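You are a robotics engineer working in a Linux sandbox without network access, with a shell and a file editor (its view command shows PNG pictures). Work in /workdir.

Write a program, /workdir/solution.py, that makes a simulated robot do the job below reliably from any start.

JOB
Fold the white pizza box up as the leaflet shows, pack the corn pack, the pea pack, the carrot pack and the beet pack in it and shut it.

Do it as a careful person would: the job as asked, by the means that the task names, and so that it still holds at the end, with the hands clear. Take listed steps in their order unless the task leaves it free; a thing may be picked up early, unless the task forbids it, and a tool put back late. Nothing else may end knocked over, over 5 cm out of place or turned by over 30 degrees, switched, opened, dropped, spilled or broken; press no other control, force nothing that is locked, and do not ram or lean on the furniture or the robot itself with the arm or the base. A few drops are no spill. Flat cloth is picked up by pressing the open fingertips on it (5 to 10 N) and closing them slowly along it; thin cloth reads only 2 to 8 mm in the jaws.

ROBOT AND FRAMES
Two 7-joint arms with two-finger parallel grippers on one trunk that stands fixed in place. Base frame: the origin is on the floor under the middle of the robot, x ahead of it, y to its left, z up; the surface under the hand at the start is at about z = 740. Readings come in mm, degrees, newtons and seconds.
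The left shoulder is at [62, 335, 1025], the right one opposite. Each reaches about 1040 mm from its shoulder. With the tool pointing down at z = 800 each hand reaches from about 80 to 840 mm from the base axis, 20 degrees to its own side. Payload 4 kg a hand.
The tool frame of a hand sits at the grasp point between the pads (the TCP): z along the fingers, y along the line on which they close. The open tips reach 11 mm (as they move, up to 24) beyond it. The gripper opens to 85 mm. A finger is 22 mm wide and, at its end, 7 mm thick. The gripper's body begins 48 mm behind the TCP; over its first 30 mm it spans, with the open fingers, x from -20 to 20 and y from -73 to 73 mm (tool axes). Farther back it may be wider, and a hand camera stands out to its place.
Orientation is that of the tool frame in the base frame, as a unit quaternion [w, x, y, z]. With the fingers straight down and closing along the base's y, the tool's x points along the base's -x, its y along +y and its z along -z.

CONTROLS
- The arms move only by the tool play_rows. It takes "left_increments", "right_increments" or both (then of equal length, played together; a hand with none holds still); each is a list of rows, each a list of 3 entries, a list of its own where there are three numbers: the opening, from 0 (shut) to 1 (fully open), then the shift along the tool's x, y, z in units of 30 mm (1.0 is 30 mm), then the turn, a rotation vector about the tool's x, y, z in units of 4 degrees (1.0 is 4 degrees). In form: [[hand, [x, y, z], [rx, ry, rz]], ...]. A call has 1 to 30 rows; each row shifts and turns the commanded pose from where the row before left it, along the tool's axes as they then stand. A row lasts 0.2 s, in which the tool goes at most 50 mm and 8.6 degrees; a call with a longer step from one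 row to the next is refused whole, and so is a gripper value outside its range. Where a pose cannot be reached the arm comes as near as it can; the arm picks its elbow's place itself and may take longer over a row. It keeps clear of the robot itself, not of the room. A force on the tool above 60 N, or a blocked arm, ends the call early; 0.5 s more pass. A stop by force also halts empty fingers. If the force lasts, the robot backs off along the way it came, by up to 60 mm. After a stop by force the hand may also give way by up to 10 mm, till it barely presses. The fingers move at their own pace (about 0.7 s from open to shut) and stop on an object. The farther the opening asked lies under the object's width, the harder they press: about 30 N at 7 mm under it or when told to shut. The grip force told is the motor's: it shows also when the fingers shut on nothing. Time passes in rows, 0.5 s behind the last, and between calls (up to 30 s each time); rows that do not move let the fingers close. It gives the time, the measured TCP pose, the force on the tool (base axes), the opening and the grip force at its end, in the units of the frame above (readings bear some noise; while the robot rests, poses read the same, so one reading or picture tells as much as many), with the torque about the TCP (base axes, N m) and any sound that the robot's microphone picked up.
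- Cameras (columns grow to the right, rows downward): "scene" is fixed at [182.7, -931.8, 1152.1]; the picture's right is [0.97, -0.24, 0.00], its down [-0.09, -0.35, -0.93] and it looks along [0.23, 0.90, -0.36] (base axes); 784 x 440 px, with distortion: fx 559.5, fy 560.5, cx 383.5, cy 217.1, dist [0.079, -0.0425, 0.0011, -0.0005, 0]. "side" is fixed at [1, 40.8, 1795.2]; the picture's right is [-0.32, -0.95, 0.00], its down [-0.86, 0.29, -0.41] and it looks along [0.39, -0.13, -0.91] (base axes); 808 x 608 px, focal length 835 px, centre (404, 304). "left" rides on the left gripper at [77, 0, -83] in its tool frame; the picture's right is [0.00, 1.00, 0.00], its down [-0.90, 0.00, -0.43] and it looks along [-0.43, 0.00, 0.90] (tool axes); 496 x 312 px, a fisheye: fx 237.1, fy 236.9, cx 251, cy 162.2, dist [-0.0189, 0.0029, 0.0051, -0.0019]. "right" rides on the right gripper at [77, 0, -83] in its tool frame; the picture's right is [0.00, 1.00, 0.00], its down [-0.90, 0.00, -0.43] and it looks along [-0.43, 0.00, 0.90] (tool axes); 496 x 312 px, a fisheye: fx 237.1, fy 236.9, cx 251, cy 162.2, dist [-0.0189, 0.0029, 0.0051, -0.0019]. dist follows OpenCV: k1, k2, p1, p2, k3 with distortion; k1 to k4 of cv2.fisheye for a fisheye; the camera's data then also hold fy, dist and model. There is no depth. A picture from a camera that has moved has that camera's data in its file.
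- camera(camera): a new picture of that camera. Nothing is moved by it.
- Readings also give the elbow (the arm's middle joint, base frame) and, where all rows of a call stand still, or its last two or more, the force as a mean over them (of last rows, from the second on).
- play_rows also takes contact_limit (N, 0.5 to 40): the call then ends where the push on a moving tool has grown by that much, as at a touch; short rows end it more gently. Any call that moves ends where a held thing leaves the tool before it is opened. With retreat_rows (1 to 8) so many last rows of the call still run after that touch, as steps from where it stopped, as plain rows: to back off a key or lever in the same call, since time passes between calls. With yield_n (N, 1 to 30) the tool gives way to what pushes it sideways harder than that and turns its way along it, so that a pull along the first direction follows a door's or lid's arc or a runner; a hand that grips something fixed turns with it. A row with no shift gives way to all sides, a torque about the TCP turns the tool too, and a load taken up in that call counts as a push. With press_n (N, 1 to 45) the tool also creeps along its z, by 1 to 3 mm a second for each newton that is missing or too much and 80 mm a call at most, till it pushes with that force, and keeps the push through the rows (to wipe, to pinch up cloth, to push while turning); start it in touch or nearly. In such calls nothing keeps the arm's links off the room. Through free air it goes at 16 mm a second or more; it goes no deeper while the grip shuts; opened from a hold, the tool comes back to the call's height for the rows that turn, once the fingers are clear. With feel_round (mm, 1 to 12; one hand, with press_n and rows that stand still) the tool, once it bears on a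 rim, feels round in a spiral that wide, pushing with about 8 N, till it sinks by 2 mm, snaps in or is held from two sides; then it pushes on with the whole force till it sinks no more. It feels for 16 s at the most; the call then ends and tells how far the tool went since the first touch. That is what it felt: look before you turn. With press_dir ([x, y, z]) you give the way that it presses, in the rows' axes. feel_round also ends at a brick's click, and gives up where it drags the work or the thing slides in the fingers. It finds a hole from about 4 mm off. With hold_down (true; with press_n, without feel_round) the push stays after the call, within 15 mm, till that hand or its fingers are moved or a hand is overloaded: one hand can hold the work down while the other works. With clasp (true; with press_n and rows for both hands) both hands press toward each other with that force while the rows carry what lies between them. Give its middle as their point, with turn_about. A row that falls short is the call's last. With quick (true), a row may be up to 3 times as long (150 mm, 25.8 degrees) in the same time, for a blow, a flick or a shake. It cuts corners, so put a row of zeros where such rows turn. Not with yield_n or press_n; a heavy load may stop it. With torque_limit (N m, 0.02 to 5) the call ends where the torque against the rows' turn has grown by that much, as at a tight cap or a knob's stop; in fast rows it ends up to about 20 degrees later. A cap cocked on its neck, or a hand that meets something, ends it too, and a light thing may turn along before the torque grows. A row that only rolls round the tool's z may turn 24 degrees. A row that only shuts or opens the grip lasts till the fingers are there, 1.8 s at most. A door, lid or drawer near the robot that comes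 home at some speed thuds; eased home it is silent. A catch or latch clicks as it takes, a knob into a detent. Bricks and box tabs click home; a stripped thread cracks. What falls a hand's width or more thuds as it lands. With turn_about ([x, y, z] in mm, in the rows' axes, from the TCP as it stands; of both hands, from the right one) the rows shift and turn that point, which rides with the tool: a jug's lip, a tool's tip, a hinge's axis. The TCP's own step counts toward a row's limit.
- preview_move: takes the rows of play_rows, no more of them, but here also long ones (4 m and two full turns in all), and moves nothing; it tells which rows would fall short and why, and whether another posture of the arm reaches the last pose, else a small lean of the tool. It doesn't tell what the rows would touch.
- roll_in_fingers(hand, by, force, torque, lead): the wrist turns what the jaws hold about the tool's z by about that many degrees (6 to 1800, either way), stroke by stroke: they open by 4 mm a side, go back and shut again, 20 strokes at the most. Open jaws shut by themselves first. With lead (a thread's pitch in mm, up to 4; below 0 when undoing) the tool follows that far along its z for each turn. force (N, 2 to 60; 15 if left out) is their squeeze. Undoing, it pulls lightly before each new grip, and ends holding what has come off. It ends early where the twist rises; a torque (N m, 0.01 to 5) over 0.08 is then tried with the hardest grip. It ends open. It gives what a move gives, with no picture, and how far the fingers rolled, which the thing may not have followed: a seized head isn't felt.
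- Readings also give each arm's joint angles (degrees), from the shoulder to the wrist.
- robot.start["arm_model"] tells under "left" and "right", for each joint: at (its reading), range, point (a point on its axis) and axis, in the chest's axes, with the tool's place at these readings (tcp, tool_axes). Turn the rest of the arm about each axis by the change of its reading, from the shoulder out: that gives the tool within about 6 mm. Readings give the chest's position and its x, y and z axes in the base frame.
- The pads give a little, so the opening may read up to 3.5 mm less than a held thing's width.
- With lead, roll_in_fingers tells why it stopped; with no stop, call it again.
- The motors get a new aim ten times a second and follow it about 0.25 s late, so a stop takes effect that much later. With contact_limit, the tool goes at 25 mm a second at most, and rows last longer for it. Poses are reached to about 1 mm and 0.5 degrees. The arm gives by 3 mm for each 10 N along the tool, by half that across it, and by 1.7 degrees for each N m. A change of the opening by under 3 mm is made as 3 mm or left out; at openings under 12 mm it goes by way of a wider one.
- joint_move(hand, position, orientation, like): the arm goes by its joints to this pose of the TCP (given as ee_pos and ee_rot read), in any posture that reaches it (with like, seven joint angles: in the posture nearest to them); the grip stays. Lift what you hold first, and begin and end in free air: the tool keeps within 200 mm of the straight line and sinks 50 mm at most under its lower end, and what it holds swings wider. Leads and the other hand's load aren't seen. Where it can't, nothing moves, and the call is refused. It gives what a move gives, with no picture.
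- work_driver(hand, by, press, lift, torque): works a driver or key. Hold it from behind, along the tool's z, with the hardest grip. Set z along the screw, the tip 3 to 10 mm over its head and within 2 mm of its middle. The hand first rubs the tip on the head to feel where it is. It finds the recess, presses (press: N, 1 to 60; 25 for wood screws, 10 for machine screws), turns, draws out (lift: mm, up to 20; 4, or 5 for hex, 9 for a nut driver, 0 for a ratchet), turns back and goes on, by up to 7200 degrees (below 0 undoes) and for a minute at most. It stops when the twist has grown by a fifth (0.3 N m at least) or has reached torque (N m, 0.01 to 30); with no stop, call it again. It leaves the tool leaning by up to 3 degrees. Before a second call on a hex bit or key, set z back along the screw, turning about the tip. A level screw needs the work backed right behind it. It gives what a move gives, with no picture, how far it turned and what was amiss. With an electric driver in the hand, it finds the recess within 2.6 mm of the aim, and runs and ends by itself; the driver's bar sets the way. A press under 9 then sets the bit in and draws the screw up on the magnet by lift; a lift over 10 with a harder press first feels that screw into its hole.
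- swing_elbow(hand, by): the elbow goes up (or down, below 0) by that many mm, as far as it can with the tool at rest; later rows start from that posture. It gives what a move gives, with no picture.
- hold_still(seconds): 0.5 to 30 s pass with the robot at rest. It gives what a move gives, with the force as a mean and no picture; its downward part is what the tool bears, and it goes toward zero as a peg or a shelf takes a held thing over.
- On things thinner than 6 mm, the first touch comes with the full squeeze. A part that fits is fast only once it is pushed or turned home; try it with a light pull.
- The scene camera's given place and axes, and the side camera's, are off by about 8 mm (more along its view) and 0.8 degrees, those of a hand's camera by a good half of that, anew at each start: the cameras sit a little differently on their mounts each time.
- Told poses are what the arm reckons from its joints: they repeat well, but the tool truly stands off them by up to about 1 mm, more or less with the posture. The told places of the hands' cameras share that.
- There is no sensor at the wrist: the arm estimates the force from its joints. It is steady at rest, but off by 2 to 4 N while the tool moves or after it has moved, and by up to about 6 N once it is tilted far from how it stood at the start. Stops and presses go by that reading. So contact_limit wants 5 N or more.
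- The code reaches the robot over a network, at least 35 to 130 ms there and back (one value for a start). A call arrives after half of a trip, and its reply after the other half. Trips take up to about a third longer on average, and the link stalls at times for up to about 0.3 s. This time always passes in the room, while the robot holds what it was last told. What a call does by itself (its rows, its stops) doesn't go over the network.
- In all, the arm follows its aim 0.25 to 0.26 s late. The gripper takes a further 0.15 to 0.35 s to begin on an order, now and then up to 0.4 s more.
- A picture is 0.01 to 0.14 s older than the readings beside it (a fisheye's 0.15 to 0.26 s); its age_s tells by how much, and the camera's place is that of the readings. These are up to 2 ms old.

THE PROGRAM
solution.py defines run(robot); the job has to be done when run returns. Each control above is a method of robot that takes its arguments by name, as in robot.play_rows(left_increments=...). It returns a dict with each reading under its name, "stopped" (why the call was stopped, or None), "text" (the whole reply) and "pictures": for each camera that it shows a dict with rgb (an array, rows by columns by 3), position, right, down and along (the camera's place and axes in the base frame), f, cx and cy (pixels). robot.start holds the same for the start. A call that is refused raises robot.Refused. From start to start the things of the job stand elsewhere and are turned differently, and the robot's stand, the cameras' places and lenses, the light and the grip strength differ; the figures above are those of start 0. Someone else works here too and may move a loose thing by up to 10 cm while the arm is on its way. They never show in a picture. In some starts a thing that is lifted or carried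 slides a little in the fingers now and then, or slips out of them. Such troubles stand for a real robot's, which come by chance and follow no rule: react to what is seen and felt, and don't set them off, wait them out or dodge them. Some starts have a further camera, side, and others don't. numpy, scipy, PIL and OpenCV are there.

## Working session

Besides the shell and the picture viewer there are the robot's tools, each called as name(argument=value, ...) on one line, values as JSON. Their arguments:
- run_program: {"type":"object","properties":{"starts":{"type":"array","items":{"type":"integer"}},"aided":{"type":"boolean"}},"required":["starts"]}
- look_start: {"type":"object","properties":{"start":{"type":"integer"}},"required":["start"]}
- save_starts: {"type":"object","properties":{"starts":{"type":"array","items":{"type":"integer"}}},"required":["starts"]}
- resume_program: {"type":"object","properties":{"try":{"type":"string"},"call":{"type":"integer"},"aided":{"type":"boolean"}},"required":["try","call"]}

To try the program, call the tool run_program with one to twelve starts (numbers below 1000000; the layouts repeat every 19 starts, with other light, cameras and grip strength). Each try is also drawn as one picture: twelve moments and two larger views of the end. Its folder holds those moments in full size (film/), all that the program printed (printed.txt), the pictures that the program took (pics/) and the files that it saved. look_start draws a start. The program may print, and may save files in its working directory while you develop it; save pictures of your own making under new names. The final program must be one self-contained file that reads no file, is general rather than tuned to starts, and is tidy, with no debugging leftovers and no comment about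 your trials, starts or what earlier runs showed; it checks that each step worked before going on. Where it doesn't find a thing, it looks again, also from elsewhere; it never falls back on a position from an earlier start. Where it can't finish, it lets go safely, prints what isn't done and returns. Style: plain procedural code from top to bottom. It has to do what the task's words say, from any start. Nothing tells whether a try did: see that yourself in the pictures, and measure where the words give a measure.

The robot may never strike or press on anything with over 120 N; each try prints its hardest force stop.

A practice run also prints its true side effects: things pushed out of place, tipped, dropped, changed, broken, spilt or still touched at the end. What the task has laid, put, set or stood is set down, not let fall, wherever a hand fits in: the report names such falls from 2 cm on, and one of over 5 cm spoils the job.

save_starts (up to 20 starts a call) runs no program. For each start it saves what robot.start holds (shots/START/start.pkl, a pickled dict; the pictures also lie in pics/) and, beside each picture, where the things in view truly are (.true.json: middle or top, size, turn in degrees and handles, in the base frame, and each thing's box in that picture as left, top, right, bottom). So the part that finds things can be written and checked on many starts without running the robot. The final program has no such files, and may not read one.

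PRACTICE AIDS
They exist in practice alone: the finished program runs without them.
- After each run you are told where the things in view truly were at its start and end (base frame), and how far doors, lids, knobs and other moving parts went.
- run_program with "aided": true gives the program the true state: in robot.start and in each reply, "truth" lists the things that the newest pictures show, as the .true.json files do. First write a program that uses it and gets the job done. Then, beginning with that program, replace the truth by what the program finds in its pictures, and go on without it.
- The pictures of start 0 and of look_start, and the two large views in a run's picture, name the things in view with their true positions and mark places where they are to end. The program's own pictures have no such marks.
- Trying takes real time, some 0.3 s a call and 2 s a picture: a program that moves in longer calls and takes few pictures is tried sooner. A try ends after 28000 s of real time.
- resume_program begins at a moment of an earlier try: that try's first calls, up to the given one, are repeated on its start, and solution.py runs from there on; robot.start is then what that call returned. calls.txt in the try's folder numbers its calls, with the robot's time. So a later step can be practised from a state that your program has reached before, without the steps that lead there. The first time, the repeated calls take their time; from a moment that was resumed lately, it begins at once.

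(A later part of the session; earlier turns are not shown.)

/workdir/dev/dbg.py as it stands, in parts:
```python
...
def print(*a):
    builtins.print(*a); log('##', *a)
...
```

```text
truly, parts that move: white pizza box front wall turns from 90 (shut) to 0 (open) degrees: -0 at the start, -0 to 91.5 on the way, 89.4 at the end; white pizza box left front ear turns from 90 (shut) to 0 (open) degrees: -0 at the start, -13.1 to 156.5 on the way, 89.6 at the end; white pizza box wall top turns from 90 (shut) to 0 (open) degrees: -0 at the start, -0 to 95.3 on the way, 89.4 at the end; white pizza box left side turns from 90 (shut) to 0 (open) degrees: -0 at the start, -0 to 140.9 on the way, 89.7 at the end; white pizza box inner wall turns from 90 (shut) to 0 (open) degrees: 0 at the start, 0 to 121.6 on the way, 89.8 at the end; white pizza box right front ear turns from 90 (shut) to 0 (open) degrees: -0 at the start, -17.5 to 156.7 on the way, 89.6 at the end; white pizza box right side turns from 90 (shut) to 0 (open) degrees: -0 at the start, -0 to 142.4 on the way, 89.7 at the end; white pizza box back wall turns from 90 (shut) to 0 (open) degrees: -0 at the start, -1.8 to 90.6 on the way, 87.6 at the end
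The box is folded, packed and shut.

start 257: the program ran to its end; ended at 950 s after 535 calls; force stops 0; side effects: none; picture: runs/078_start257/film.png
truly, at the start (base frame, mm): white pizza box middle [355.0, -150.0, 741.0], turned -177.0 degrees; corn pack middle [320.0, 143.0, 753.0], turned -2.0 degrees; white pizza box inside top [355.0, -152.0, 743.0], turned -177.0 degrees; pea pack middle [398.0, 136.0, 753.0], turned -7.0 degrees; carrot pack middle [329.0, 238.0, 753.0], turned -9.0 degrees; beet pack middle [407.0, 231.0, 753.0], turned -3.0 degrees; white pizza box left side middle [462.0, -145.0, 741.0], turned to -0.0 degrees (shut 90.0, open 0.0); white pizza box left front ear middle [456.0, -32.0, 741.0], turned to -0.0 degrees (shut 90.0, open 0.0); white pizza box front wall middle [349.0, -39.0, 741.0], turned to -0.0 degrees (shut 90.0, open 0.0); white pizza box left back ear middle [467.0, -256.0, 741.0], turned to 0.0 degrees (shut 90.0, open 0.0); white pizza box wall top middle [348.0, -10.0, 741.0], turned to -0.0 degrees (shut 90.0, open 0.0); white pizza box back wall middle [361.0, -262.0, 741.0], turned to -0.0 degrees (shut 90.0, open 0.0); box folding leaflet middle [694.0, -229.0, 873.0], turned -84.0 degrees; white pizza box inner wall middle [347.0, 18.0, 741.0], turned to -0.0 degrees (shut 90.0, open 0.0); white pizza box right side middle [249.0, -156.0, 741.0], turned to -0.0 degrees (shut 90.0, open 0.0); white pizza box right front ear middle [243.0, -43.0, 741.0], turned to -0.0 degrees (shut 90.0, open 0.0)
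truly, at the end (base frame, mm): white pizza box middle [425.0, -39.0, 741.0], turned -180.0 degrees; corn pack middle [393.0, -73.0, 752.0], turned -89.0 degrees; white pizza box inside top [425.0, -41.0, 743.0], turned -180.0 degrees; pea pack middle [462.0, -74.0, 752.0], turned -88.0 degrees; carrot pack middle [393.0, -9.0, 752.0], turned 91.0 degrees; beet pack middle [460.0, -10.0, 752.0], turned -89.0 degrees; white pizza box wall top middle [425.0, 44.0, 792.0], turned to 89.4 degrees (shut 90.0, open 0.0); white pizza box lid middle [425.0, -46.0, 789.0], turned to 94.3 degrees (shut 90.0, open 0.0); white pizza box inner wall middle [425.0, 40.0, 767.0], turned to 89.7 degrees (shut 90.0, open 0.0); white pizza box front wall middle [425.0, 47.0, 767.0], turned to 89.4 degrees (shut 90.0, open 0.0); white pizza box lid flap middle [425.0, 36.0, 765.0], turned to 85.5 degrees (shut 90.0, open 0.0); white pizza box right front ear middle [372.0, 44.0, 767.0], turned to 89.6 degrees (shut 90.0, open 0.0); white pizza box left front ear middle [477.0, 44.0, 767.0], turned to 89.6 degrees (shut 90.0, open 0.0); white pizza box right lid wing middle [350.0, -44.0, 769.0], turned to 96.3 degrees (shut 90.0, open 0.0); white pizza box right side middle [343.0, -40.0, 767.0], turned to 89.7 degrees (shut 90.0, open 0.0); white pizza box left lid wing middle [500.0, -43.0, 769.0], turned to 97.0 degrees (shut 90.0, open 0.0)
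truly, parts that move: white pizza box left side turns from 90 (shut) to 0 (open) degrees: -0 at the start, -0 to 141.3 on the way, 89.7 at the end; white pizza box left front ear turns from 90 (shut) to 0 (open) degrees: -0 at the start, -14 to 156 on the way, 89.6 at the end; white pizza box front wall turns from 90 (shut) to 0 (open) degrees: -0 at the start, -0 to 91.7 on the way, 89.4 at the end; white pizza box left back ear turns from 90 (shut) to 0 (open) degrees: 0 at the start, -14 to 157.1 on the way, 89.4 at the end; white pizza box wall top turns from 90 (shut) to 0 (open) degrees: -0 at the start, -0 to 95.2 on the way, 89.4 at the end; white pizza box back wall turns from 90 (shut) to 0 (open) degrees: -0 at the start, -0.6 to 90.6 on the way, 87.6 at the end; white pizza box inner wall turns from 90 (shut) to 0 (open) degrees: -0 at the start, -0 to 120.7 on the way, 89.7 at the end; white pizza box right side turns from 90 (shut) to 0 (open) degrees: -0 at the start, -0 to 141.3 on the way, 89.7 at the end
The box is folded, packed and shut.

start 258: the program ran to its end; ended at 871 s after 523 calls; force stops 0; side effects: none; picture: runs/078_start258/film.png
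truly, at the start (base frame, mm): white pizza box middle [415.0, -205.0, 741.0], turned 161.0 degrees; corn pack middle [314.0, 223.0, 753.0], turned -106.0 degrees; white pizza box inside top [414.0, -207.0, 743.0], turned 161.0 degrees; pea pack middle [289.0, 149.0, 753.0], turned -111.0 degrees; carrot pack middle [405.0, 193.0, 753.0], turned -113.0 degrees; beet pack middle [380.0, 119.0, 753.0], turned -107.0 degrees; pack tray middle [347.0, 171.0, 745.0], turned -109.0 degrees; white pizza box front wall middle [451.0, -99.0, 741.0], turned to -0.0 degrees (shut 90.0, open 0.0); white pizza box wall top middle [460.0, -73.0, 741.0], turned to -0.0 degrees (shut 90.0, open 0.0); white pizza box inner wall middle [469.0, -46.0, 741.0], turned to 0.0 degrees (shut 90.0, open 0.0); white pizza box left front ear middle [552.0, -133.0, 741.0], turned to -0.0 degrees (shut 90.0, open 0.0); box folding leaflet middle [686.0, -164.0, 873.0], turned -96.0 degrees; white pizza box right front ear middle [350.0, -64.0, 741.0], turned to -0.0 degrees (shut 90.0, open 0.0); white pizza box left side middle [516.0, -240.0, 741.0], turned to -0.0 degrees (shut 90.0, open 0.0); white pizza box right side middle [314.0, -171.0, 741.0], turned to -0.0 degrees (shut 90.0, open 0.0); white pizza box back wall middle [379.0, -311.0, 741.0], turned to -0.0 degrees (shut 90.0, open 0.0)
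truly, at the end (base frame, mm): white pizza box middle [419.0, -44.0, 741.0], turned -179.0 degrees; corn pack middle [386.0, -77.0, 752.0], turned -89.0 degrees; white pizza box inside top [419.0, -46.0, 743.0], turned -179.0 degrees; pea pack middle [456.0, -76.0, 752.0], turned -89.0 degrees; carrot pack middle [387.0, -14.0, 752.0], turned -89.0 degrees; beet pack middle [455.0, -13.0, 752.0], turned -89.0 degrees; white pizza box wall top middle [418.0, 39.0, 792.0], turned to 89.5 degrees (shut 90.0, open 0.0); white pizza box lid middle [419.0, -51.0, 789.0], turned to 94.4 degrees (shut 90.0, open 0.0); white pizza box inner wall middle [418.0, 35.0, 767.0], turned to 89.7 degrees (shut 90.0, open 0.0); white pizza box front wall middle [418.0, 42.0, 767.0], turned to 89.4 degrees (shut 90.0, open 0.0); white pizza box lid flap middle [418.0, 31.0, 765.0], turned to 85.3 degrees (shut 90.0, open 0.0); white pizza box right front ear middle [366.0, 38.0, 767.0], turned to 89.6 degrees (shut 90.0, open 0.0); white pizza box left front ear middle [471.0, 40.0, 767.0], turned to 89.6 degrees (shut 90.0, open 0.0); white pizza box right lid wing middle [344.0, -50.0, 769.0], turned to 95.9 degrees (shut 90.0, open 0.0); white pizza box right side middle [338.0, -45.0, 767.0], turned to 89.7 degrees (shut 90.0, open 0.0); white pizza box left lid wing middle [494.0, -48.0, 769.0], turned to 97.8 degrees (shut 90.0, open 0.0)
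truly, parts that move: white pizza box front wall turns from 90 (shut) to 0 (open) degrees: -0 at the start, -0 to 91.4 on the way, 89.4 at the end; white pizza box wall top turns from 90 (shut) to 0 (open) degrees: -0 at the start, -0 to 95.3 on the way, 89.5 at the end; white pizza box inner wall turns from 90 (shut) to 0 (open) degrees: 0 at the start, 0 to 120.3 on the way, 89.7 at the end; white pizza box left front ear turns from 90 (shut) to 0 (open) degrees: -0 at the start, -18.4 to 156.4 on the way, 89.6 at the end; white pizza box right front ear turns from 90 (shut) to 0 (open) degrees: -0 at the start, -14.7 to 156.2 on the way, 89.6 at the end; white pizza box left side turns from 90 (shut) to 0 (open) degrees: -0 at the start, -0 to 142.8 on the way, 89.8 at the end; white pizza box right side turns from 90 (shut) to 0 (open) degrees: -0 at the start, -0 to 141.6 on the way, 89.7 at the end; white pizza box back wall turns from 90 (shut) to 0 (open) degrees: -0 at the start, -0.8 to 90.6 on the way, 87.7 at the end
The box is folded, packed and shut.

start 259: the program ran to its end; ended at 912 s after 547 calls; force stops 0; side effects: none; picture: runs/078_start259/film.png
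truly, at the start (base frame, mm): white pizza box middle [334.0, -168.0, 741.0], turned -173.0 degrees; corn pack middle [443.0, 222.0, 753.0], turned 154.0 degrees; white pizza box inside top [334.0, -170.0, 743.0], turned -173.0 degrees; pea pack middle [375.0, 259.0, 753.0], turned 149.0 degrees; carrot pack middle [397.0, 138.0, 753.0], turned 147.0 degrees; beet pack middle [328.0, 175.0, 753.0], turned 153.0 degrees; box folding leaflet middle [729.0, -208.0, 873.0], turned -89.0 degrees; white pizza box left side middle [440.0, -156.0, 741.0], turned to -0.0 degrees (shut 90.0, open 0.0); white pizza box left front ear middle [427.0, -44.0, 741.0], turned to -0.0 degrees (shut 90.0, open 0.0); pack tray middle [386.0, 198.0, 745.0], turned 151.0 degrees; white pizza box left back ear middle [452.0, -266.0, 741.0], turned to 0.0 degrees (shut 90.0, open 0.0); white pizza box front wall middle [321.0, -57.0, 741.0], turned to -0.0 degrees (shut 90.0, open 0.0); white pizza box wall top middle [318.0, -29.0, 741.0], turned to -0.0 degrees (shut 90.0, open 0.0); white pizza box back wall middle [347.0, -279.0, 741.0], turned to -0.0 degrees (shut 90.0, open 0.0); white pizza box inner wall middle [314.0, -1.0, 741.0], turned to 0.0 degrees (shut 90.0, open 0.0); white pizza box left lid wing middle [455.0, -377.0, 741.0], turned to 0.0 degrees (shut 90.0, open 0.0)
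truly, at the end (base frame, mm): white pizza box middle [424.0, -43.0, 741.0], turned -179.0 degrees; corn pack middle [391.0, -77.0, 752.0], turned 91.0 degrees; white pizza box inside top [424.0, -45.0, 743.0], turned -179.0 degrees; pea pack middle [458.0, -76.0, 752.0], turned 91.0 degrees; carrot pack middle [389.0, -13.0, 752.0], turned 91.0 degrees; beet pack middle [456.0, -12.0, 752.0], turned 91.0 degrees; white pizza box wall top middle [423.0, 40.0, 792.0], turned to 89.7 degrees (shut 90.0, open 0.0); white pizza box lid middle [424.0, -50.0, 789.0], turned to 94.1 degrees (shut 90.0, open 0.0); white pizza box inner wall middle [423.0, 36.0, 767.0], turned to 89.5 degrees (shut 90.0, open 0.0); white pizza box front wall middle [423.0, 44.0, 767.0], turned to 89.4 degrees (shut 90.0, open 0.0); white pizza box lid flap middle [423.0, 32.0, 766.0], turned to 85.7 degrees (shut 90.0, open 0.0); white pizza box right front ear middle [371.0, 39.0, 767.0], turned to 89.6 degrees (shut 90.0, open 0.0); white pizza box left front ear middle [476.0, 41.0, 767.0], turned to 89.6 degrees (shut 90.0, open 0.0); white pizza box right lid wing middle [349.0, -49.0, 770.0], turned to 95.5 degrees (shut 90.0, open 0.0); white pizza box right side middle [343.0, -44.0, 767.0], turned to 89.7 degrees (shut 90.0, open 0.0); white pizza box left lid wing middle [499.0, -47.0, 770.0], turned to 96.6 degrees (shut 90.0, open 0.0)
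truly, parts that move: white pizza box left side turns from 90 (shut) to 0 (open) degrees: -0 at the start, -0 to 141.7 on the way, 89.7 at the end; white pizza box left front ear turns from 90 (shut) to 0 (open) degrees: -0 at the start, -14.9 to 156.4 on the way, 89.6 at the end; white pizza box left back ear turns from 90 (shut) to 0 (open) degrees: 0 at the start, -14.8 to 158 on the way, 89.4 at the end; white pizza box front wall turns from 90 (shut) to 0 (open) degrees: -0 at the start, -0 to 91.5 on the way, 89.4 at the end; white pizza box wall top turns from 90 (shut) to 0 (open) degrees: -0 at the start, -0 to 95.2 on the way, 89.7 at the end; white pizza box back wall turns from 90 (shut) to 0 (open) degrees: -0 at the start, -0.5 to 90.6 on the way, 87.6 at the end; white pizza box inner wall turns from 90 (shut) to 0 (open) degrees: 0 at the start, 0 to 120.3 on the way, 89.5 at the end; white pizza box left lid wing turns from 90 (shut) to 0 (open) degrees: 0 at the start, 0 to 162.6 on the way, 96.6 at the end
The box is folded, packed and shut.

start 260: the program ran to its end; ended at 891 s after 519 calls; force stops 0; side effects: none; picture: runs/078_start260/film.png
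truly, at the start (base frame, mm): white pizza box middle [343.0, -165.0, 741.0], turned 176.0 degrees; corn pack middle [417.0, 166.0, 753.0], turned 75.0 degrees; white pizza box inside top [343.0, -167.0, 743.0], turned 176.0 degrees; pea pack middle [441.0, 240.0, 753.0], turned 70.0 degrees; carrot pack middle [325.0, 196.0, 753.0], turned 68.0 degrees; beet pack middle [350.0, 270.0, 753.0], turned 74.0 degrees; box folding leaflet middle [669.0, -239.0, 873.0], turned -107.0 degrees; white pizza box left side middle [449.0, -172.0, 741.0], turned to -0.0 degrees (shut 90.0, open 0.0); white pizza box left front ear middle [457.0, -60.0, 741.0], turned to -0.0 degrees (shut 90.0, open 0.0); white pizza box left back ear middle [441.0, -283.0, 741.0], turned to 0.0 degrees (shut 90.0, open 0.0); pack tray middle [383.0, 218.0, 745.0], turned 72.0 degrees; white pizza box front wall middle [351.0, -53.0, 741.0], turned to -0.0 degrees (shut 90.0, open 0.0); white pizza box wall top middle [352.0, -25.0, 741.0], turned to -0.0 degrees (shut 90.0, open 0.0); white pizza box inner wall middle [354.0, 3.0, 741.0], turned to 0.0 degrees (shut 90.0, open 0.0); white pizza box back wall middle [335.0, -276.0, 741.0], turned to -0.0 degrees (shut 90.0, open 0.0); white pizza box left lid wing middle [424.0, -393.0, 741.0], turned to 0.0 degrees (shut 90.0, open 0.0)
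truly, at the end (base frame, mm): white pizza box middle [421.0, -37.0, 741.0], turned -179.0 degrees; corn pack middle [386.0, -70.0, 752.0], turned 91.0 degrees; white pizza box inside top [421.0, -39.0, 743.0], turned -179.0 degrees; pea pack middle [454.0, -70.0, 752.0], turned 91.0 degrees; carrot pack middle [385.0, -7.0, 752.0], turned 92.0 degrees; beet pack middle [454.0, -6.0, 752.0], turned 92.0 degrees; white pizza box wall top middle [421.0, 47.0, 792.0], turned to 87.9 degrees (shut 90.0, open 0.0); white pizza box lid middle [421.0, -44.0, 789.0], turned to 94.1 degrees (shut 90.0, open 0.0); white pizza box inner wall middle [421.0, 43.0, 767.0], turned to 91.2 degrees (shut 90.0, open 0.0); white pizza box front wall middle [421.0, 50.0, 767.0], turned to 89.4 degrees (shut 90.0, open 0.0); white pizza box lid flap middle [421.0, 38.0, 766.0], turned to 85.7 degrees (shut 90.0, open 0.0); white pizza box right front ear middle [368.0, 46.0, 767.0], turned to 89.6 degrees (shut 90.0, open 0.0); white pizza box left front ear middle [473.0, 47.0, 767.0], turned to 89.6 degrees (shut 90.0, open 0.0); white pizza box right lid wing middle [346.0, -42.0, 770.0], turned to 95.1 degrees (shut 90.0, open 0.0); white pizza box right side middle [340.0, -38.0, 767.0], turned to 89.7 degrees (shut 90.0, open 0.0); white pizza box left lid wing middle [496.0, -41.0, 770.0], turned to 96.5 degrees (shut 90.0, open 0.0)
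truly, parts that move: white pizza box left side turns from 90 (shut) to 0 (open) degrees: -0 at the start, -0 to 143.2 on the way, 89.8 at the end; white pizza box left front ear turns from 90 (shut) to 0 (open) degrees: -0 at the start, -19.6 to 156.3 on the way, 89.6 at the end; white pizza box left back ear turns from 90 (shut) to 0 (open) degrees: 0 at the start, -19.6 to 156.9 on the way, 89.4 at the end; white pizza box front wall turns from 90 (shut) to 0 (open) degrees: -0 at the start, -0 to 91.2 on the way, 89.4 at the end; white pizza box wall top turns from 90 (shut) to 0 (open) degrees: -0 at the start, -0 to 95.3 on the way, 87.9 at the end; white pizza box inner wall turns from 90 (shut) to 0 (open) degrees: 0 at the start, 0 to 121.9 on the way, 91.2 at the end; white pizza box back wall turns from 90 (shut) to 0 (open) degrees: -0 at the start, -0.9 to 90.6 on the way, 87.6 at the end; white pizza box left lid wing turns from 90 (shut) to 0 (open) degrees: 0 at the start, 0 to 162.5 on the way, 96.5 at the end
The box is folded, packed and shut.

start 261: the program ran to its end; ended at 897 s after 523 calls; force stops 0; side effects: none; picture: runs/078_start261/film.png
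truly, at the start (base frame, mm): white pizza box middle [483.0, -72.0, 741.0], turned 180.0 degrees; corn pack middle [463.0, 331.0, 753.0], turned -167.0 degrees; white pizza box inside top [483.0, -74.0, 743.0], turned 180.0 degrees; pea pack middle [386.0, 318.0, 753.0], turned -172.0 degrees; carrot pack middle [478.0, 237.0, 753.0], turned -174.0 degrees; beet pack middle [401.0, 224.0, 753.0], turned -168.0 degrees; white pizza box right side middle [376.0, -72.0, 741.0], turned to -0.0 degrees (shut 90.0, open 0.0); pack tray middle [432.0, 278.0, 745.0], turned -170.0 degrees; white pizza box back wall middle [483.0, -184.0, 741.0], turned to -0.0 degrees (shut 90.0, open 0.0); white pizza box right back ear middle [376.0, -183.0, 741.0], turned to 0.0 degrees (shut 90.0, open 0.0); white pizza box front wall middle [483.0, 40.0, 741.0], turned to -0.0 degrees (shut 90.0, open 0.0); white pizza box left side middle [589.0, -72.0, 741.0], turned to -0.0 degrees (shut 90.0, open 0.0); white pizza box right front ear middle [376.0, 40.0, 741.0], turned to -0.0 degrees (shut 90.0, open 0.0); white pizza box left back ear middle [589.0, -183.0, 741.0], turned to 0.0 degrees (shut 90.0, open 0.0); white pizza box wall top middle [483.0, 68.0, 741.0], turned to -0.0 degrees (shut 90.0, open 0.0); white pizza box inner wall middle [483.0, 96.0, 741.0], turned to 0.0 degrees (shut 90.0, open 0.0)
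truly, at the end (base frame, mm): white pizza box middle [422.0, -40.0, 741.0], turned 180.0 degrees; corn pack middle [391.0, -74.0, 752.0], turned -89.0 degrees; white pizza box inside top [422.0, -41.0, 743.0], turned 180.0 degrees; pea pack middle [457.0, -73.0, 752.0], turned -90.0 degrees; carrot pack middle [391.0, -10.0, 752.0], turned -89.0 degrees; beet pack middle [457.0, -11.0, 752.0], turned -90.0 degrees; white pizza box wall top middle [422.0, 44.0, 792.0], turned to 87.9 degrees (shut 90.0, open 0.0); white pizza box lid middle [422.0, -47.0, 789.0], turned to 94.3 degrees (shut 90.0, open 0.0); white pizza box inner wall middle [422.0, 40.0, 767.0], turned to 91.3 degrees (shut 90.0, open 0.0); white pizza box front wall middle [422.0, 47.0, 767.0], turned to 89.4 degrees (shut 90.0, open 0.0); white pizza box lid flap middle [422.0, 35.0, 765.0], turned to 85.5 degrees (shut 90.0, open 0.0); white pizza box right front ear middle [370.0, 44.0, 767.0], turned to 89.6 degrees (shut 90.0, open 0.0); white pizza box left front ear middle [474.0, 44.0, 767.0], turned to 89.6 degrees (shut 90.0, open 0.0); white pizza box right lid wing middle [347.0, -44.0, 769.0], turned to 95.2 degrees (shut 90.0, open 0.0); white pizza box right side middle [340.0, -40.0, 767.0], turned to 89.7 degrees (shut 90.0, open 0.0); white pizza box left side middle [504.0, -40.0, 767.0], turned to 89.8 degrees (shut 90.0, open 0.0)
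truly, parts that move: white pizza box right side turns from 90 (shut) to 0 (open) degrees: -0 at the start, -0 to 141.3 on the way, 89.7 at the end; white pizza box back wall turns from 90 (shut) to 0 (open) degrees: -0 at the start, -1.7 to 90.6 on the way, 87.6 at the end; white pizza box right back ear turns from 90 (shut) to 0 (open) degrees: 0 at the start, -13.9 to 157.7 on the way, 89.4 at the end; white pizza box front wall turns from 90 (shut) to 0 (open) degrees: -0 at the start, -0 to 91.2 on the way, 89.4 at the end; white pizza box left side turns from 90 (shut) to 0 (open) degrees: -0 at the start, -0 to 143.1 on the way, 89.8 at the end; white pizza box right front ear turns from 90 (shut) to 0 (open) degrees: -0 at the start, -13.9 to 156.2 on the way, 89.6 at the end; white pizza box left back ear turns from 90 (shut) to 0 (open) degrees: 0 at the start, -19.4 to 157.3 on the way, 89.4 at the end; white pizza box wall top turns from 90 (shut) to 0 (open) degrees: -0 at the start, -0 to 95.3 on the way, 87.9 at the end
The box is folded, packed and shut.

start 262: the program ran to its end; ended at 894 s after 534 calls; force stops 0; side effects: none; picture: runs/078_start262/film.png
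truly, at the start (base frame, mm): white pizza box middle [423.0, -194.0, 741.0], turned 179.0 degrees; corn pack middle [437.0, 90.0, 753.0], turned 93.0 degrees; white pizza box inside top [423.0, -196.0, 743.0], turned 179.0 degrees; pea pack middle [437.0, 168.0, 753.0], turned 88.0 degrees; carrot pack middle [341.0, 90.0, 753.0], turned 86.0 degrees; beet pack middle [341.0, 168.0, 753.0], turned 92.0 degrees; box folding leaflet middle [705.0, -169.0, 873.0], turned -96.0 degrees; white pizza box left side middle [530.0, -196.0, 741.0], turned to -0.0 degrees (shut 90.0, open 0.0); white pizza box left back ear middle [528.0, -307.0, 741.0], turned to 0.0 degrees (shut 90.0, open 0.0); white pizza box back wall middle [421.0, -306.0, 741.0], turned to -0.0 degrees (shut 90.0, open 0.0); white pizza box left front ear middle [531.0, -83.0, 741.0], turned to -0.0 degrees (shut 90.0, open 0.0); white pizza box left lid wing middle [516.0, -417.0, 741.0], turned to 0.0 degrees (shut 90.0, open 0.0); white pizza box front wall middle [425.0, -82.0, 741.0], turned to -0.0 degrees (shut 90.0, open 0.0); pack tray middle [389.0, 129.0, 745.0], turned 90.0 degrees; white pizza box lid middle [419.0, -412.0, 741.0], turned to 0.0 degrees (shut 90.0, open 0.0); white pizza box wall top middle [425.0, -54.0, 741.0], turned to -0.0 degrees (shut 90.0, open 0.0)
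truly, at the end (base frame, mm): white pizza box middle [420.0, -64.0, 741.0], turned 180.0 degrees; corn pack middle [385.0, -96.0, 752.0], turned 90.0 degrees; white pizza box inside top [420.0, -66.0, 743.0], turned 180.0 degrees; pea pack middle [453.0, -97.0, 752.0], turned 90.0 degrees; carrot pack middle [385.0, -34.0, 752.0], turned 90.0 degrees; beet pack middle [453.0, -34.0, 752.0], turned 91.0 degrees; white pizza box wall top middle [420.0, 20.0, 792.0], turned to 86.2 degrees (shut 90.0, open 0.0); white pizza box lid middle [420.0, -71.0, 789.0], turned to 94.1 degrees (shut 90.0, open 0.0); white pizza box inner wall middle [420.0, 16.0, 767.0], turned to 93.0 degrees (shut 90.0, open 0.0); white pizza box front wall middle [420.0, 23.0, 767.0], turned to 89.4 degrees (shut 90.0, open 0.0); white pizza box lid flap middle [420.0, 11.0, 766.0], turned to 85.6 degrees (shut 90.0, open 0.0); white pizza box right front ear middle [368.0, 20.0, 767.0], turned to 89.6 degrees (shut 90.0, open 0.0); white pizza box left front ear middle [473.0, 19.0, 767.0], turned to 89.6 degrees (shut 90.0, open 0.0); white pizza box right lid wing middle [345.0, -68.0, 770.0], turned to 96.2 degrees (shut 90.0, open 0.0); white pizza box right side middle [338.0, -63.0, 767.0], turned to 89.7 degrees (shut 90.0, open 0.0); white pizza box left lid wing middle [495.0, -69.0, 770.0], turned to 96.1 degrees (shut 90.0, open 0.0)
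truly, parts that move: white pizza box left side turns from 90 (shut) to 0 (open) degrees: -0 at the start, -0 to 141.3 on the way, 89.7 at the end; white pizza box left back ear turns from 90 (shut) to 0 (open) degrees: 0 at the start, -14 to 156.8 on the way, 89.4 at the end; white pizza box back wall turns from 90 (shut) to 0 (open) degrees: -0 at the start, -0.7 to 90.6 on the way, 87.6 at the end; white pizza box left front ear turns from 90 (shut) to 0 (open) degrees: -0 at the start, -14 to 156.1 on the way, 89.6 at the end; white pizza box left lid wing turns from 90 (shut) to 0 (open) degrees: 0 at the start, 0 to 161.9 on the way, 96.1 at the end; white pizza box front wall turns from 90 (shut) to 0 (open) degrees: -0 at the start, -0 to 91.7 on the way, 89.4 at the end; white pizza box lid turns from 90 (shut) to 0 (open) degrees: 0 at the start, -1.3 to 94.1 on the way, 94.1 at the end; white pizza box wall top turns from 90 (shut) to 0 (open) degrees: -0 at the start, -0 to 95.3 on the way, 86.2 at the end
The box is folded, packed and shut.

start 263: the program ran to its end; ended at 974 s after 588 calls; force stops 0; side effects: none; picture: runs/078_start263/film.png
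truly, at the start (base frame, mm): white pizza box middle [458.0, -164.0, 741.0], turned 172.0 degrees; corn pack middle [475.0, 138.0, 753.0], turned 93.0 degrees; white pizza box inside top [458.0, -166.0, 743.0], turned 172.0 degrees; pea pack middle [475.0, 216.0, 753.0], turned 88.0 degrees; carrot pack middle [379.0, 138.0, 753.0], turned 86.0 degrees; beet pack middle [379.0, 216.0, 753.0], turned 92.0 degrees; white pizza box front wall middle [473.0, -54.0, 741.0], turned to -0.0 degrees (shut 90.0, open 0.0); white pizza box wall top middle [477.0, -26.0, 741.0], turned to -0.0 degrees (shut 90.0, open 0.0); white pizza box inner wall middle [481.0, 2.0, 741.0], turned to -0.0 degrees (shut 90.0, open 0.0); white pizza box right front ear middle [368.0, -39.0, 741.0], turned to -0.0 degrees (shut 90.0, open 0.0); white pizza box right side middle [352.0, -150.0, 741.0], turned to -0.0 degrees (shut 90.0, open 0.0); white pizza box left front ear middle [579.0, -67.0, 741.0], turned to -0.0 degrees (shut 90.0, open 0.0); box folding leaflet middle [698.0, -111.0, 873.0], turned -91.0 degrees; white pizza box left side middle [564.0, -179.0, 741.0], turned to -0.0 degrees (shut 90.0, open 0.0); pack tray middle [427.0, 177.0, 745.0], turned 90.0 degrees; white pizza box back wall middle [443.0, -275.0, 741.0], turned to -0.0 degrees (shut 90.0, open 0.0)
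truly, at the end (base frame, mm): white pizza box middle [425.0, -39.0, 741.0], turned 179.0 degrees; corn pack middle [389.0, -73.0, 752.0], turned 89.0 degrees; white pizza box inside top [425.0, -41.0, 743.0], turned 179.0 degrees; pea pack middle [458.0, -74.0, 752.0], turned 89.0 degrees; carrot pack middle [391.0, -9.0, 752.0], turned 89.0 degrees; beet pack middle [458.0, -10.0, 752.0], turned 89.0 degrees; white pizza box wall top middle [427.0, 44.0, 792.0], turned to 89.7 degrees (shut 90.0, open 0.0); white pizza box lid middle [425.0, -46.0, 789.0], turned to 94.1 degrees (shut 90.0, open 0.0); white pizza box inner wall middle [427.0, 41.0, 767.0], turned to 89.5 degrees (shut 90.0, open 0.0); white pizza box front wall middle [427.0, 48.0, 767.0], turned to 89.4 degrees (shut 90.0, open 0.0); white pizza box lid flap middle [427.0, 36.0, 766.0], turned to 85.7 degrees (shut 90.0, open 0.0); white pizza box left front ear middle [479.0, 43.0, 767.0], turned to 89.6 degrees (shut 90.0, open 0.0); white pizza box right lid wing middle [350.0, -42.0, 770.0], turned to 95.3 degrees (shut 90.0, open 0.0); white pizza box right side middle [343.0, -37.0, 767.0], turned to 89.8 degrees (shut 90.0, open 0.0); white pizza box left lid wing middle [500.0, -45.0, 770.0], turned to 96.8 degrees (shut 90.0, open 0.0); white pizza box left side middle [507.0, -41.0, 767.0], turned to 89.8 degrees (shut 90.0, open 0.0)
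truly, parts that move: white pizza box front wall turns from 90 (shut) to 0 (open) degrees: -0 at the start, -0 to 91.6 on the way, 89.4 at the end; white pizza box wall top turns from 90 (shut) to 0 (open) degrees: -0 at the start, -0 to 95.3 on the way, 89.7 at the end; white pizza box inner wall turns from 90 (shut) to 0 (open) degrees: -0 at the start, -0 to 121.8 on the way, 89.5 at the end; white pizza box right front ear turns from 90 (shut) to 0 (open) degrees: -0 at the start, -14.7 to 156.4 on the way, 89.6 at the end; white pizza box right side turns from 90 (shut) to 0 (open) degrees: -0 at the start, -0 to 141.6 on the way, 89.8 at the end; white pizza box left front ear turns from 90 (shut) to 0 (open) degrees: -0 at the start, -13.4 to 155.8 on the way, 89.6 at the end; white pizza box left side turns from 90 (shut) to 0 (open) degrees: -0 at the start, -0 to 141 on the way, 89.8 at the end; white pizza box back wall turns from 90 (shut) to 0 (open) degrees: -0 at the start, -2.1 to 90.6 on the way, 87.6 at the end
The box is folded, packed and shut.

start 264: the program ran to its end; ended at 955 s after 558 calls; force stops 0; side effects: none; picture: runs/078_start264/film.png
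truly, at the start (base frame, mm): white pizza box middle [424.0, -173.0, 741.0], turned 174.0 degrees; corn pack middle [464.0, 269.0, 753.0], turned -152.0 degrees; white pizza box inside top [424.0, -174.0, 743.0], turned 174.0 degrees; pea pack middle [393.0, 236.0, 753.0], turned -157.0 degrees; carrot pack middle [505.0, 183.0, 753.0], turned -159.0 degrees; beet pack middle [434.0, 149.0, 753.0], turned -153.0 degrees; white pizza box left side middle [530.0, -184.0, 741.0], turned to -0.0 degrees (shut 90.0, open 0.0); white pizza box left front ear middle [542.0, -72.0, 741.0], turned to -0.0 degrees (shut 90.0, open 0.0); white pizza box left back ear middle [519.0, -294.0, 741.0], turned to 0.0 degrees (shut 90.0, open 0.0); white pizza box front wall middle [435.0, -62.0, 741.0], turned to -0.0 degrees (shut 90.0, open 0.0); white pizza box back wall middle [413.0, -284.0, 741.0], turned to -0.0 degrees (shut 90.0, open 0.0); box folding leaflet middle [765.0, -206.0, 873.0], turned -91.0 degrees; white pizza box wall top middle [438.0, -33.0, 741.0], turned to -0.0 degrees (shut 90.0, open 0.0); white pizza box inner wall middle [441.0, -5.0, 741.0], turned to 0.0 degrees (shut 90.0, open 0.0); white pizza box right side middle [318.0, -162.0, 741.0], turned to -0.0 degrees (shut 90.0, open 0.0); pack tray middle [449.0, 209.0, 745.0], turned -155.0 degrees
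truly, at the end (base frame, mm): white pizza box middle [421.0, -41.0, 741.0], turned -180.0 degrees; corn pack middle [391.0, -73.0, 752.0], turned -89.0 degrees; white pizza box inside top [421.0, -42.0, 743.0], turned -180.0 degrees; pea pack middle [458.0, -75.0, 752.0], turned -89.0 degrees; carrot pack middle [390.0, -10.0, 752.0], turned -90.0 degrees; beet pack middle [459.0, -11.0, 752.0], turned -90.0 degrees; white pizza box wall top middle [421.0, 43.0, 792.0], turned to 87.6 degrees (shut 90.0, open 0.0); white pizza box lid middle [421.0, -48.0, 789.0], turned to 94.2 degrees (shut 90.0, open 0.0); white pizza box inner wall middle [421.0, 39.0, 767.0], turned to 91.6 degrees (shut 90.0, open 0.0); white pizza box front wall middle [421.0, 46.0, 767.0], turned to 89.4 degrees (shut 90.0, open 0.0); white pizza box lid flap middle [421.0, 35.0, 766.0], turned to 85.5 degrees (shut 90.0, open 0.0); white pizza box right front ear middle [369.0, 43.0, 767.0], turned to 89.6 degrees (shut 90.0, open 0.0); white pizza box left front ear middle [473.0, 43.0, 767.0], turned to 89.6 degrees (shut 90.0, open 0.0); white pizza box right lid wing middle [346.0, -45.0, 769.0], turned to 95.2 degrees (shut 90.0, open 0.0); white pizza box right side middle [340.0, -41.0, 767.0], turned to 89.8 degrees (shut 90.0, open 0.0); white pizza box left lid wing middle [496.0, -45.0, 769.0], turned to 96.9 degrees (shut 90.0, open 0.0)
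truly, parts that move: white pizza box left side turns from 90 (shut) to 0 (open) degrees: -0 at the start, -0 to 141 on the way, 89.8 at the end; white pizza box left front ear turns from 90 (shut) to 0 (open) degrees: -0 at the start, -13.3 to 155.1 on the way, 89.6 at the end; white pizza box left back ear turns from 90 (shut) to 0 (open) degrees: 0 at the start, -13.3 to 156.4 on the way, 89.4 at the end; white pizza box front wall turns from 90 (shut) to 0 (open) degrees: -0 at the start, -0 to 91.6 on the way, 89.4 at the end; white pizza box back wall turns from 90 (shut) to 0 (open) degrees: -0 at the start, -1.3 to 90.6 on the way, 87.6 at the end; white pizza box wall top turns from 90 (shut) to 0 (open) degrees: -0 at the start, -0 to 95.3 on the way, 87.6 at the end; white pizza box inner wall turns from 90 (shut) to 0 (open) degrees: 0 at the start, 0 to 121 on the way, 91.6 at the end; white pizza box right side turns from 90 (shut) to 0 (open) degrees: -0 at the start, -0 to 142 on the way, 89.8 at the end
Setback: the fingers had no room beside the pea pack
The box is folded, packed and shut.

start 265: the program ran to its end; ended at 971 s after 563 calls; force stops 0; side effects: none; picture: runs/078_start265/film.png
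truly, at the start (base frame, mm): white pizza box middle [432.0, -138.0, 741.0], turned 166.0 degrees; corn pack middle [500.0, 278.0, 753.0], turned 177.0 degrees; white pizza box inside top [432.0, -140.0, 743.0], turned 166.0 degrees; pea pack middle [423.0, 285.0, 753.0], turned 172.0 degrees; carrot pack middle [491.0, 182.0, 753.0], turned 170.0 degrees; beet pack middle [413.0, 190.0, 753.0], turned 176.0 degrees; white pizza box left side middle [536.0, -165.0, 741.0], turned to -0.0 degrees (shut 90.0, open 0.0); white pizza box left front ear middle [564.0, -56.0, 741.0], turned to -0.0 degrees (shut 90.0, open 0.0); box folding leaflet middle [760.0, -196.0, 873.0], turned -83.0 degrees; white pizza box front wall middle [460.0, -30.0, 741.0], turned to -0.0 degrees (shut 90.0, open 0.0); white pizza box left back ear middle [508.0, -273.0, 741.0], turned to 0.0 degrees (shut 90.0, open 0.0); white pizza box wall top middle [467.0, -3.0, 741.0], turned to -0.0 degrees (shut 90.0, open 0.0); white pizza box back wall middle [405.0, -247.0, 741.0], turned to -0.0 degrees (shut 90.0, open 0.0); white pizza box inner wall middle [474.0, 24.0, 741.0], turned to 0.0 degrees (shut 90.0, open 0.0); white pizza box right side middle [329.0, -112.0, 741.0], turned to 0.0 degrees (shut 90.0, open 0.0); white pizza box right front ear middle [357.0, -3.0, 741.0], turned to -0.0 degrees (shut 90.0, open 0.0)
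truly, at the end (base frame, mm): white pizza box middle [419.0, -38.0, 741.0], turned 179.0 degrees; corn pack middle [382.0, -70.0, 752.0], turned 89.0 degrees; white pizza box inside top [418.0, -39.0, 743.0], turned 179.0 degrees; pea pack middle [451.0, -71.0, 752.0], turned 89.0 degrees; carrot pack middle [385.0, -7.0, 752.0], turned 89.0 degrees; beet pack middle [451.0, -8.0, 752.0], turned 90.0 degrees; white pizza box wall top middle [420.0, 46.0, 792.0], turned to 87.6 degrees (shut 90.0, open 0.0); white pizza box lid middle [418.0, -45.0, 789.0], turned to 94.2 degrees (shut 90.0, open 0.0); white pizza box inner wall middle [420.0, 42.0, 767.0], turned to 91.6 degrees (shut 90.0, open 0.0); white pizza box front wall middle [420.0, 49.0, 767.0], turned to 89.4 degrees (shut 90.0, open 0.0); white pizza box lid flap middle [420.0, 37.0, 766.0], turned to 85.6 degrees (shut 90.0, open 0.0); white pizza box right front ear middle [368.0, 46.0, 767.0], turned to 89.6 degrees (shut 90.0, open 0.0); white pizza box left front ear middle [472.0, 45.0, 767.0], turned to 89.6 degrees (shut 90.0, open 0.0); white pizza box right lid wing middle [343.0, -41.0, 769.0], turned to 94.8 degrees (shut 90.0, open 0.0); white pizza box right side middle [337.0, -36.0, 767.0], turned to 89.7 degrees (shut 90.0, open 0.0); white pizza box left lid wing middle [493.0, -43.0, 770.0], turned to 96.6 degrees (shut 90.0, open 0.0)
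truly, parts that move: white pizza box left side turns from 90 (shut) to 0 (open) degrees: -0 at the start, -0 to 139.9 on the way, 89.7 at the end; white pizza box left front ear turns from 90 (shut) to 0 (open) degrees: -0 at the start, -11.1 to 154.3 on the way, 89.6 at the end; white pizza box front wall turns from 90 (shut) to 0 (open) degrees: -0 at the start, -0 to 91.6 on the way, 89.4 at the end; white pizza box left back ear turns from 90 (shut) to 0 (open) degrees: 0 at the start, -11 to 158 on the way, 89.4 at the end; white pizza box wall top turns from 90 (shut) to 0 (open) degrees: -0 at the start, -0 to 95.3 on the way, 87.6 at the end; white pizza box back wall turns from 90 (shut) to 0 (open) degrees: -0 at the start, -1.7 to 90.6 on the way, 87.6 at the end; white pizza box inner wall turns from 90 (shut) to 0 (open) degrees: 0 at the start, 0 to 121.5 on the way, 91.6 at the end; white pizza box right side turns from 90 (shut) to 0 (open) degrees: 0 at the start, 0 to 141.9 on the way, 89.7 at the end
The box is folded, packed and shut.
```

```bash
cd /workdir && cmp solution.py dev/sol_final_d.py && cmp solution.py runs/078_start265/solution.py && echo same && grep -nE "open\(|pickle|truth|log\(|DEV" solution.py; for d in runs/078_start*; do echo "$d: $(tr '\n' '|' < $d/printed.txt)"; done; echo; grep -n "contact_limit\|stop" runs/078_start264/calls.txt | cut -c1-200 | sed -n 1,40p; sed -n 455,500p runs/078_start264/calls.txt | cut -c1-170; ls runs/078_start264/film; ls runs/078_start264/pics/*left.png | tail -32 | xargs -n1 basename | tr '\n' ' '; cat mont.py
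```

```text
same
331:    return np.log((rgb[..., 0] + 8) / (rgb[..., 2] + 8))
562:    shares = np.log(rgb / white)
593:        score[likely] -= 3 * np.maximum(0.08 - np.ptp(np.log(colour / beyond), axis=1), 0)
runs/078_start254: The box is folded, packed and shut.|
runs/078_start255: The box is folded, packed and shut.|
runs/078_start256: The box is folded, packed and shut.|
runs/078_start257: The box is folded, packed and shut.|
runs/078_start258: The box is folded, packed and shut.|
runs/078_start259: The box is folded, packed and shut.|
runs/078_start260: The box is folded, packed and shut.|
runs/078_start261: The box is folded, packed and shut.|
runs/078_start262: The box is folded, packed and shut.|
runs/078_start263: The box is folded, packed and shut.|
runs/078_start264: Setback: the fingers had no room beside the pea pack|The box is folded, packed and shut.|
runs/078_start265: The box is folded, packed and shut.|

455 777.1 s play_rows
456 778.6 s play_rows
457 780.1 s play_rows
458 781.0 s play_rows
459 781.8 s play_rows
460 786.8 s play_rows
461 788.0 s play_rows
462 789.0 s play_rows
463 794.9 s joint_move
464 797.2 s joint_move
465 798.0 s play_rows
466 798.1 s camera
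467 798.2 s camera
468 798.3 s camera
469 800.8 s play_rows
470 800.9 s camera
471 805.5 s play_rows
472 805.6 s camera
473 808.0 s play_rows
474 810.4 s play_rows
475 811.8 s play_rows
476 815.2 s play_rows
477 815.3 s camera
478 815.4 s camera
479 815.5 s camera
480 819.4 s play_rows
481 820.9 s play_rows
482 822.5 s play_rows
483 824.1 s play_rows
484 824.2 s camera
485 827.8 s play_rows
486 827.9 s camera
487 832.5 s play_rows
488 832.5 s camera
489 835.0 s play_rows
490 837.6 s play_rows
491 839.0 s play_rows
492 842.4 s play_rows
493 842.5 s camera
494 842.6 s camera
495 842.7 s camera
496 847.9 s play_rows
497 849.1 s play_rows
498 850.8 s play_rows
499 852.3 s play_rows
500 852.4 s camera
00_0s.png
01_79s.png
02_191s.png
03_271s.png
04_365s.png
05_476s.png
06_576s.png
07_662s.png
08_727s.png
09_798s.png
10_880s.png
11_955s.png
410_left.png 420_left.png 424_left.png 433_left.png 437_left.png 453_left.png 457_left.png 459_left.png 464_left.png 471_left.png 473_left.png 475_left.png 496_left.png 500_left.png 502_left.png 507_left.png 514_left.png 516_left.png 518_left.png 523_left.png 530_left.png 532_left.png 534_left.png 539_left.png 546_left.png 547_left.png 551_left.png 553_left.png 555_left.png 557_left.png 562_left.png 585_left.png import sys
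from PIL import Image
# usage: mont.py cols scale file[:l,t,r,b][@180] ...
cols=int(sys.argv[1]); sc=float(sys.argv[2]); ims=[]
for a in sys.argv[3:]:
    r=0
    if '@' in a: a,r=a.split('@')
    if ':' in a:
        a,c=a.split(':'); im=Image.open(a).convert('RGB').crop(tuple(map(int,c.split(','))))
    else: im=Image.open(a).convert('RGB')
    if r: im=im.rotate(int(r),expand=True)
    ims.append(im.resize((int(im.width*sc),int(im.height*sc)),Image.LANCZOS))
w=max(i.width for i in ims); h=max(i.height for i in ims)
W=Image.new('RGB',(w*cols,h*((len(ims)+cols-1)//cols)))
for k,i in enumerate(ims): W.paste(i,(w*(k%cols),h*(k//cols)))
W.save('/workdir/a.png')
```

View /workdir/runs/078_start264/film.png

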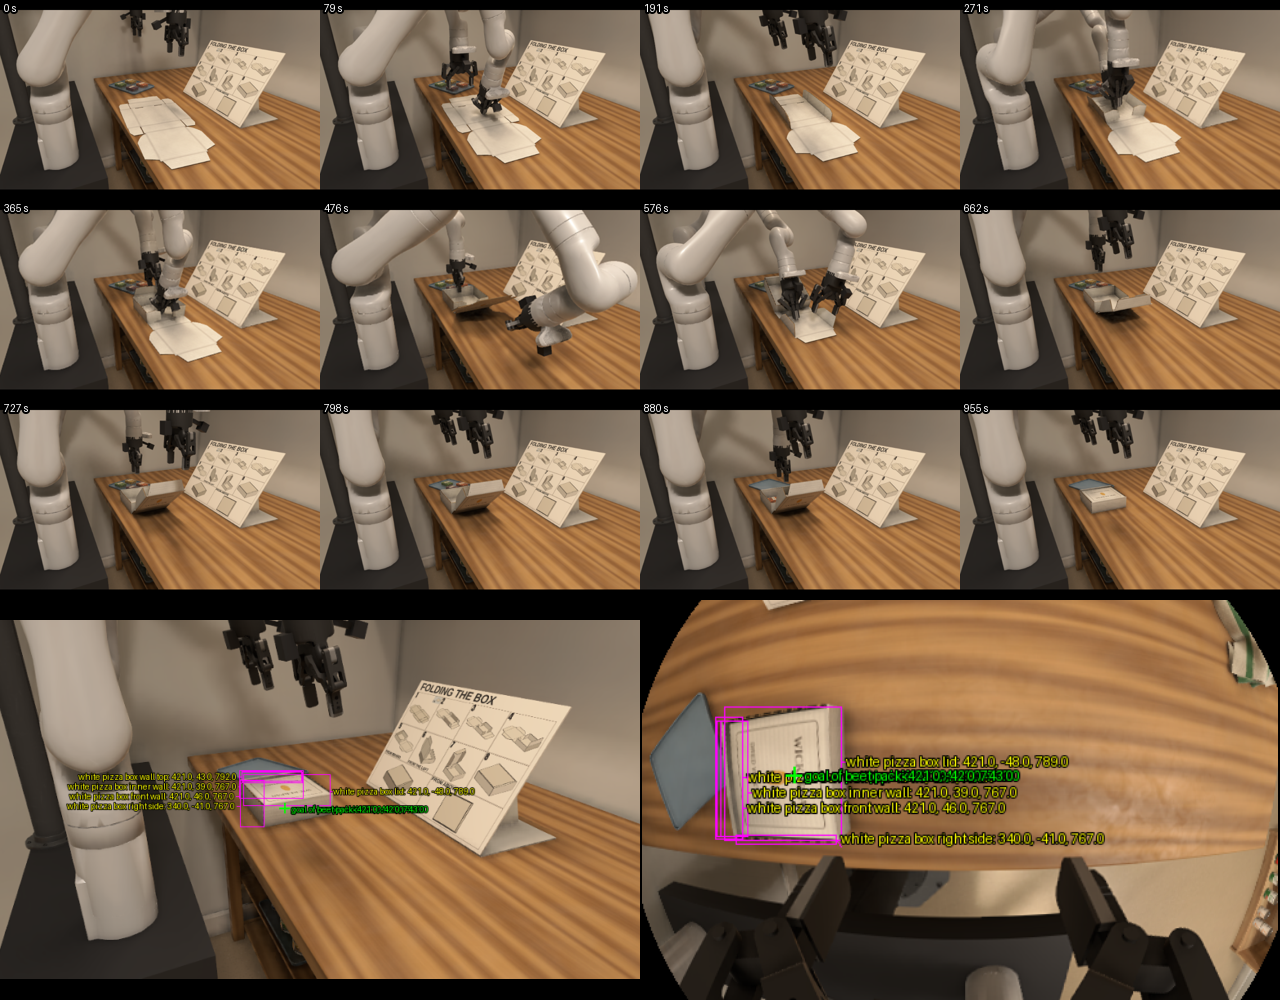

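```bash
cd /workdir && P=runs/078_start264/pics && python3 mont.py 2 1.2 $P/473_left.png $P/475_left.png $P/500_left.png $P/502_left.png && mv a.png setback264.png && python3 -c "
from PIL import Image; import glob
print(Image.open(glob.glob('runs/078_start264/film/11_*')[0]).size)" && python3 mont.py 4 0.5 runs/078_start*/film/11_*.png && mv a.png ends078.png
```

```text
(640, 400)
```

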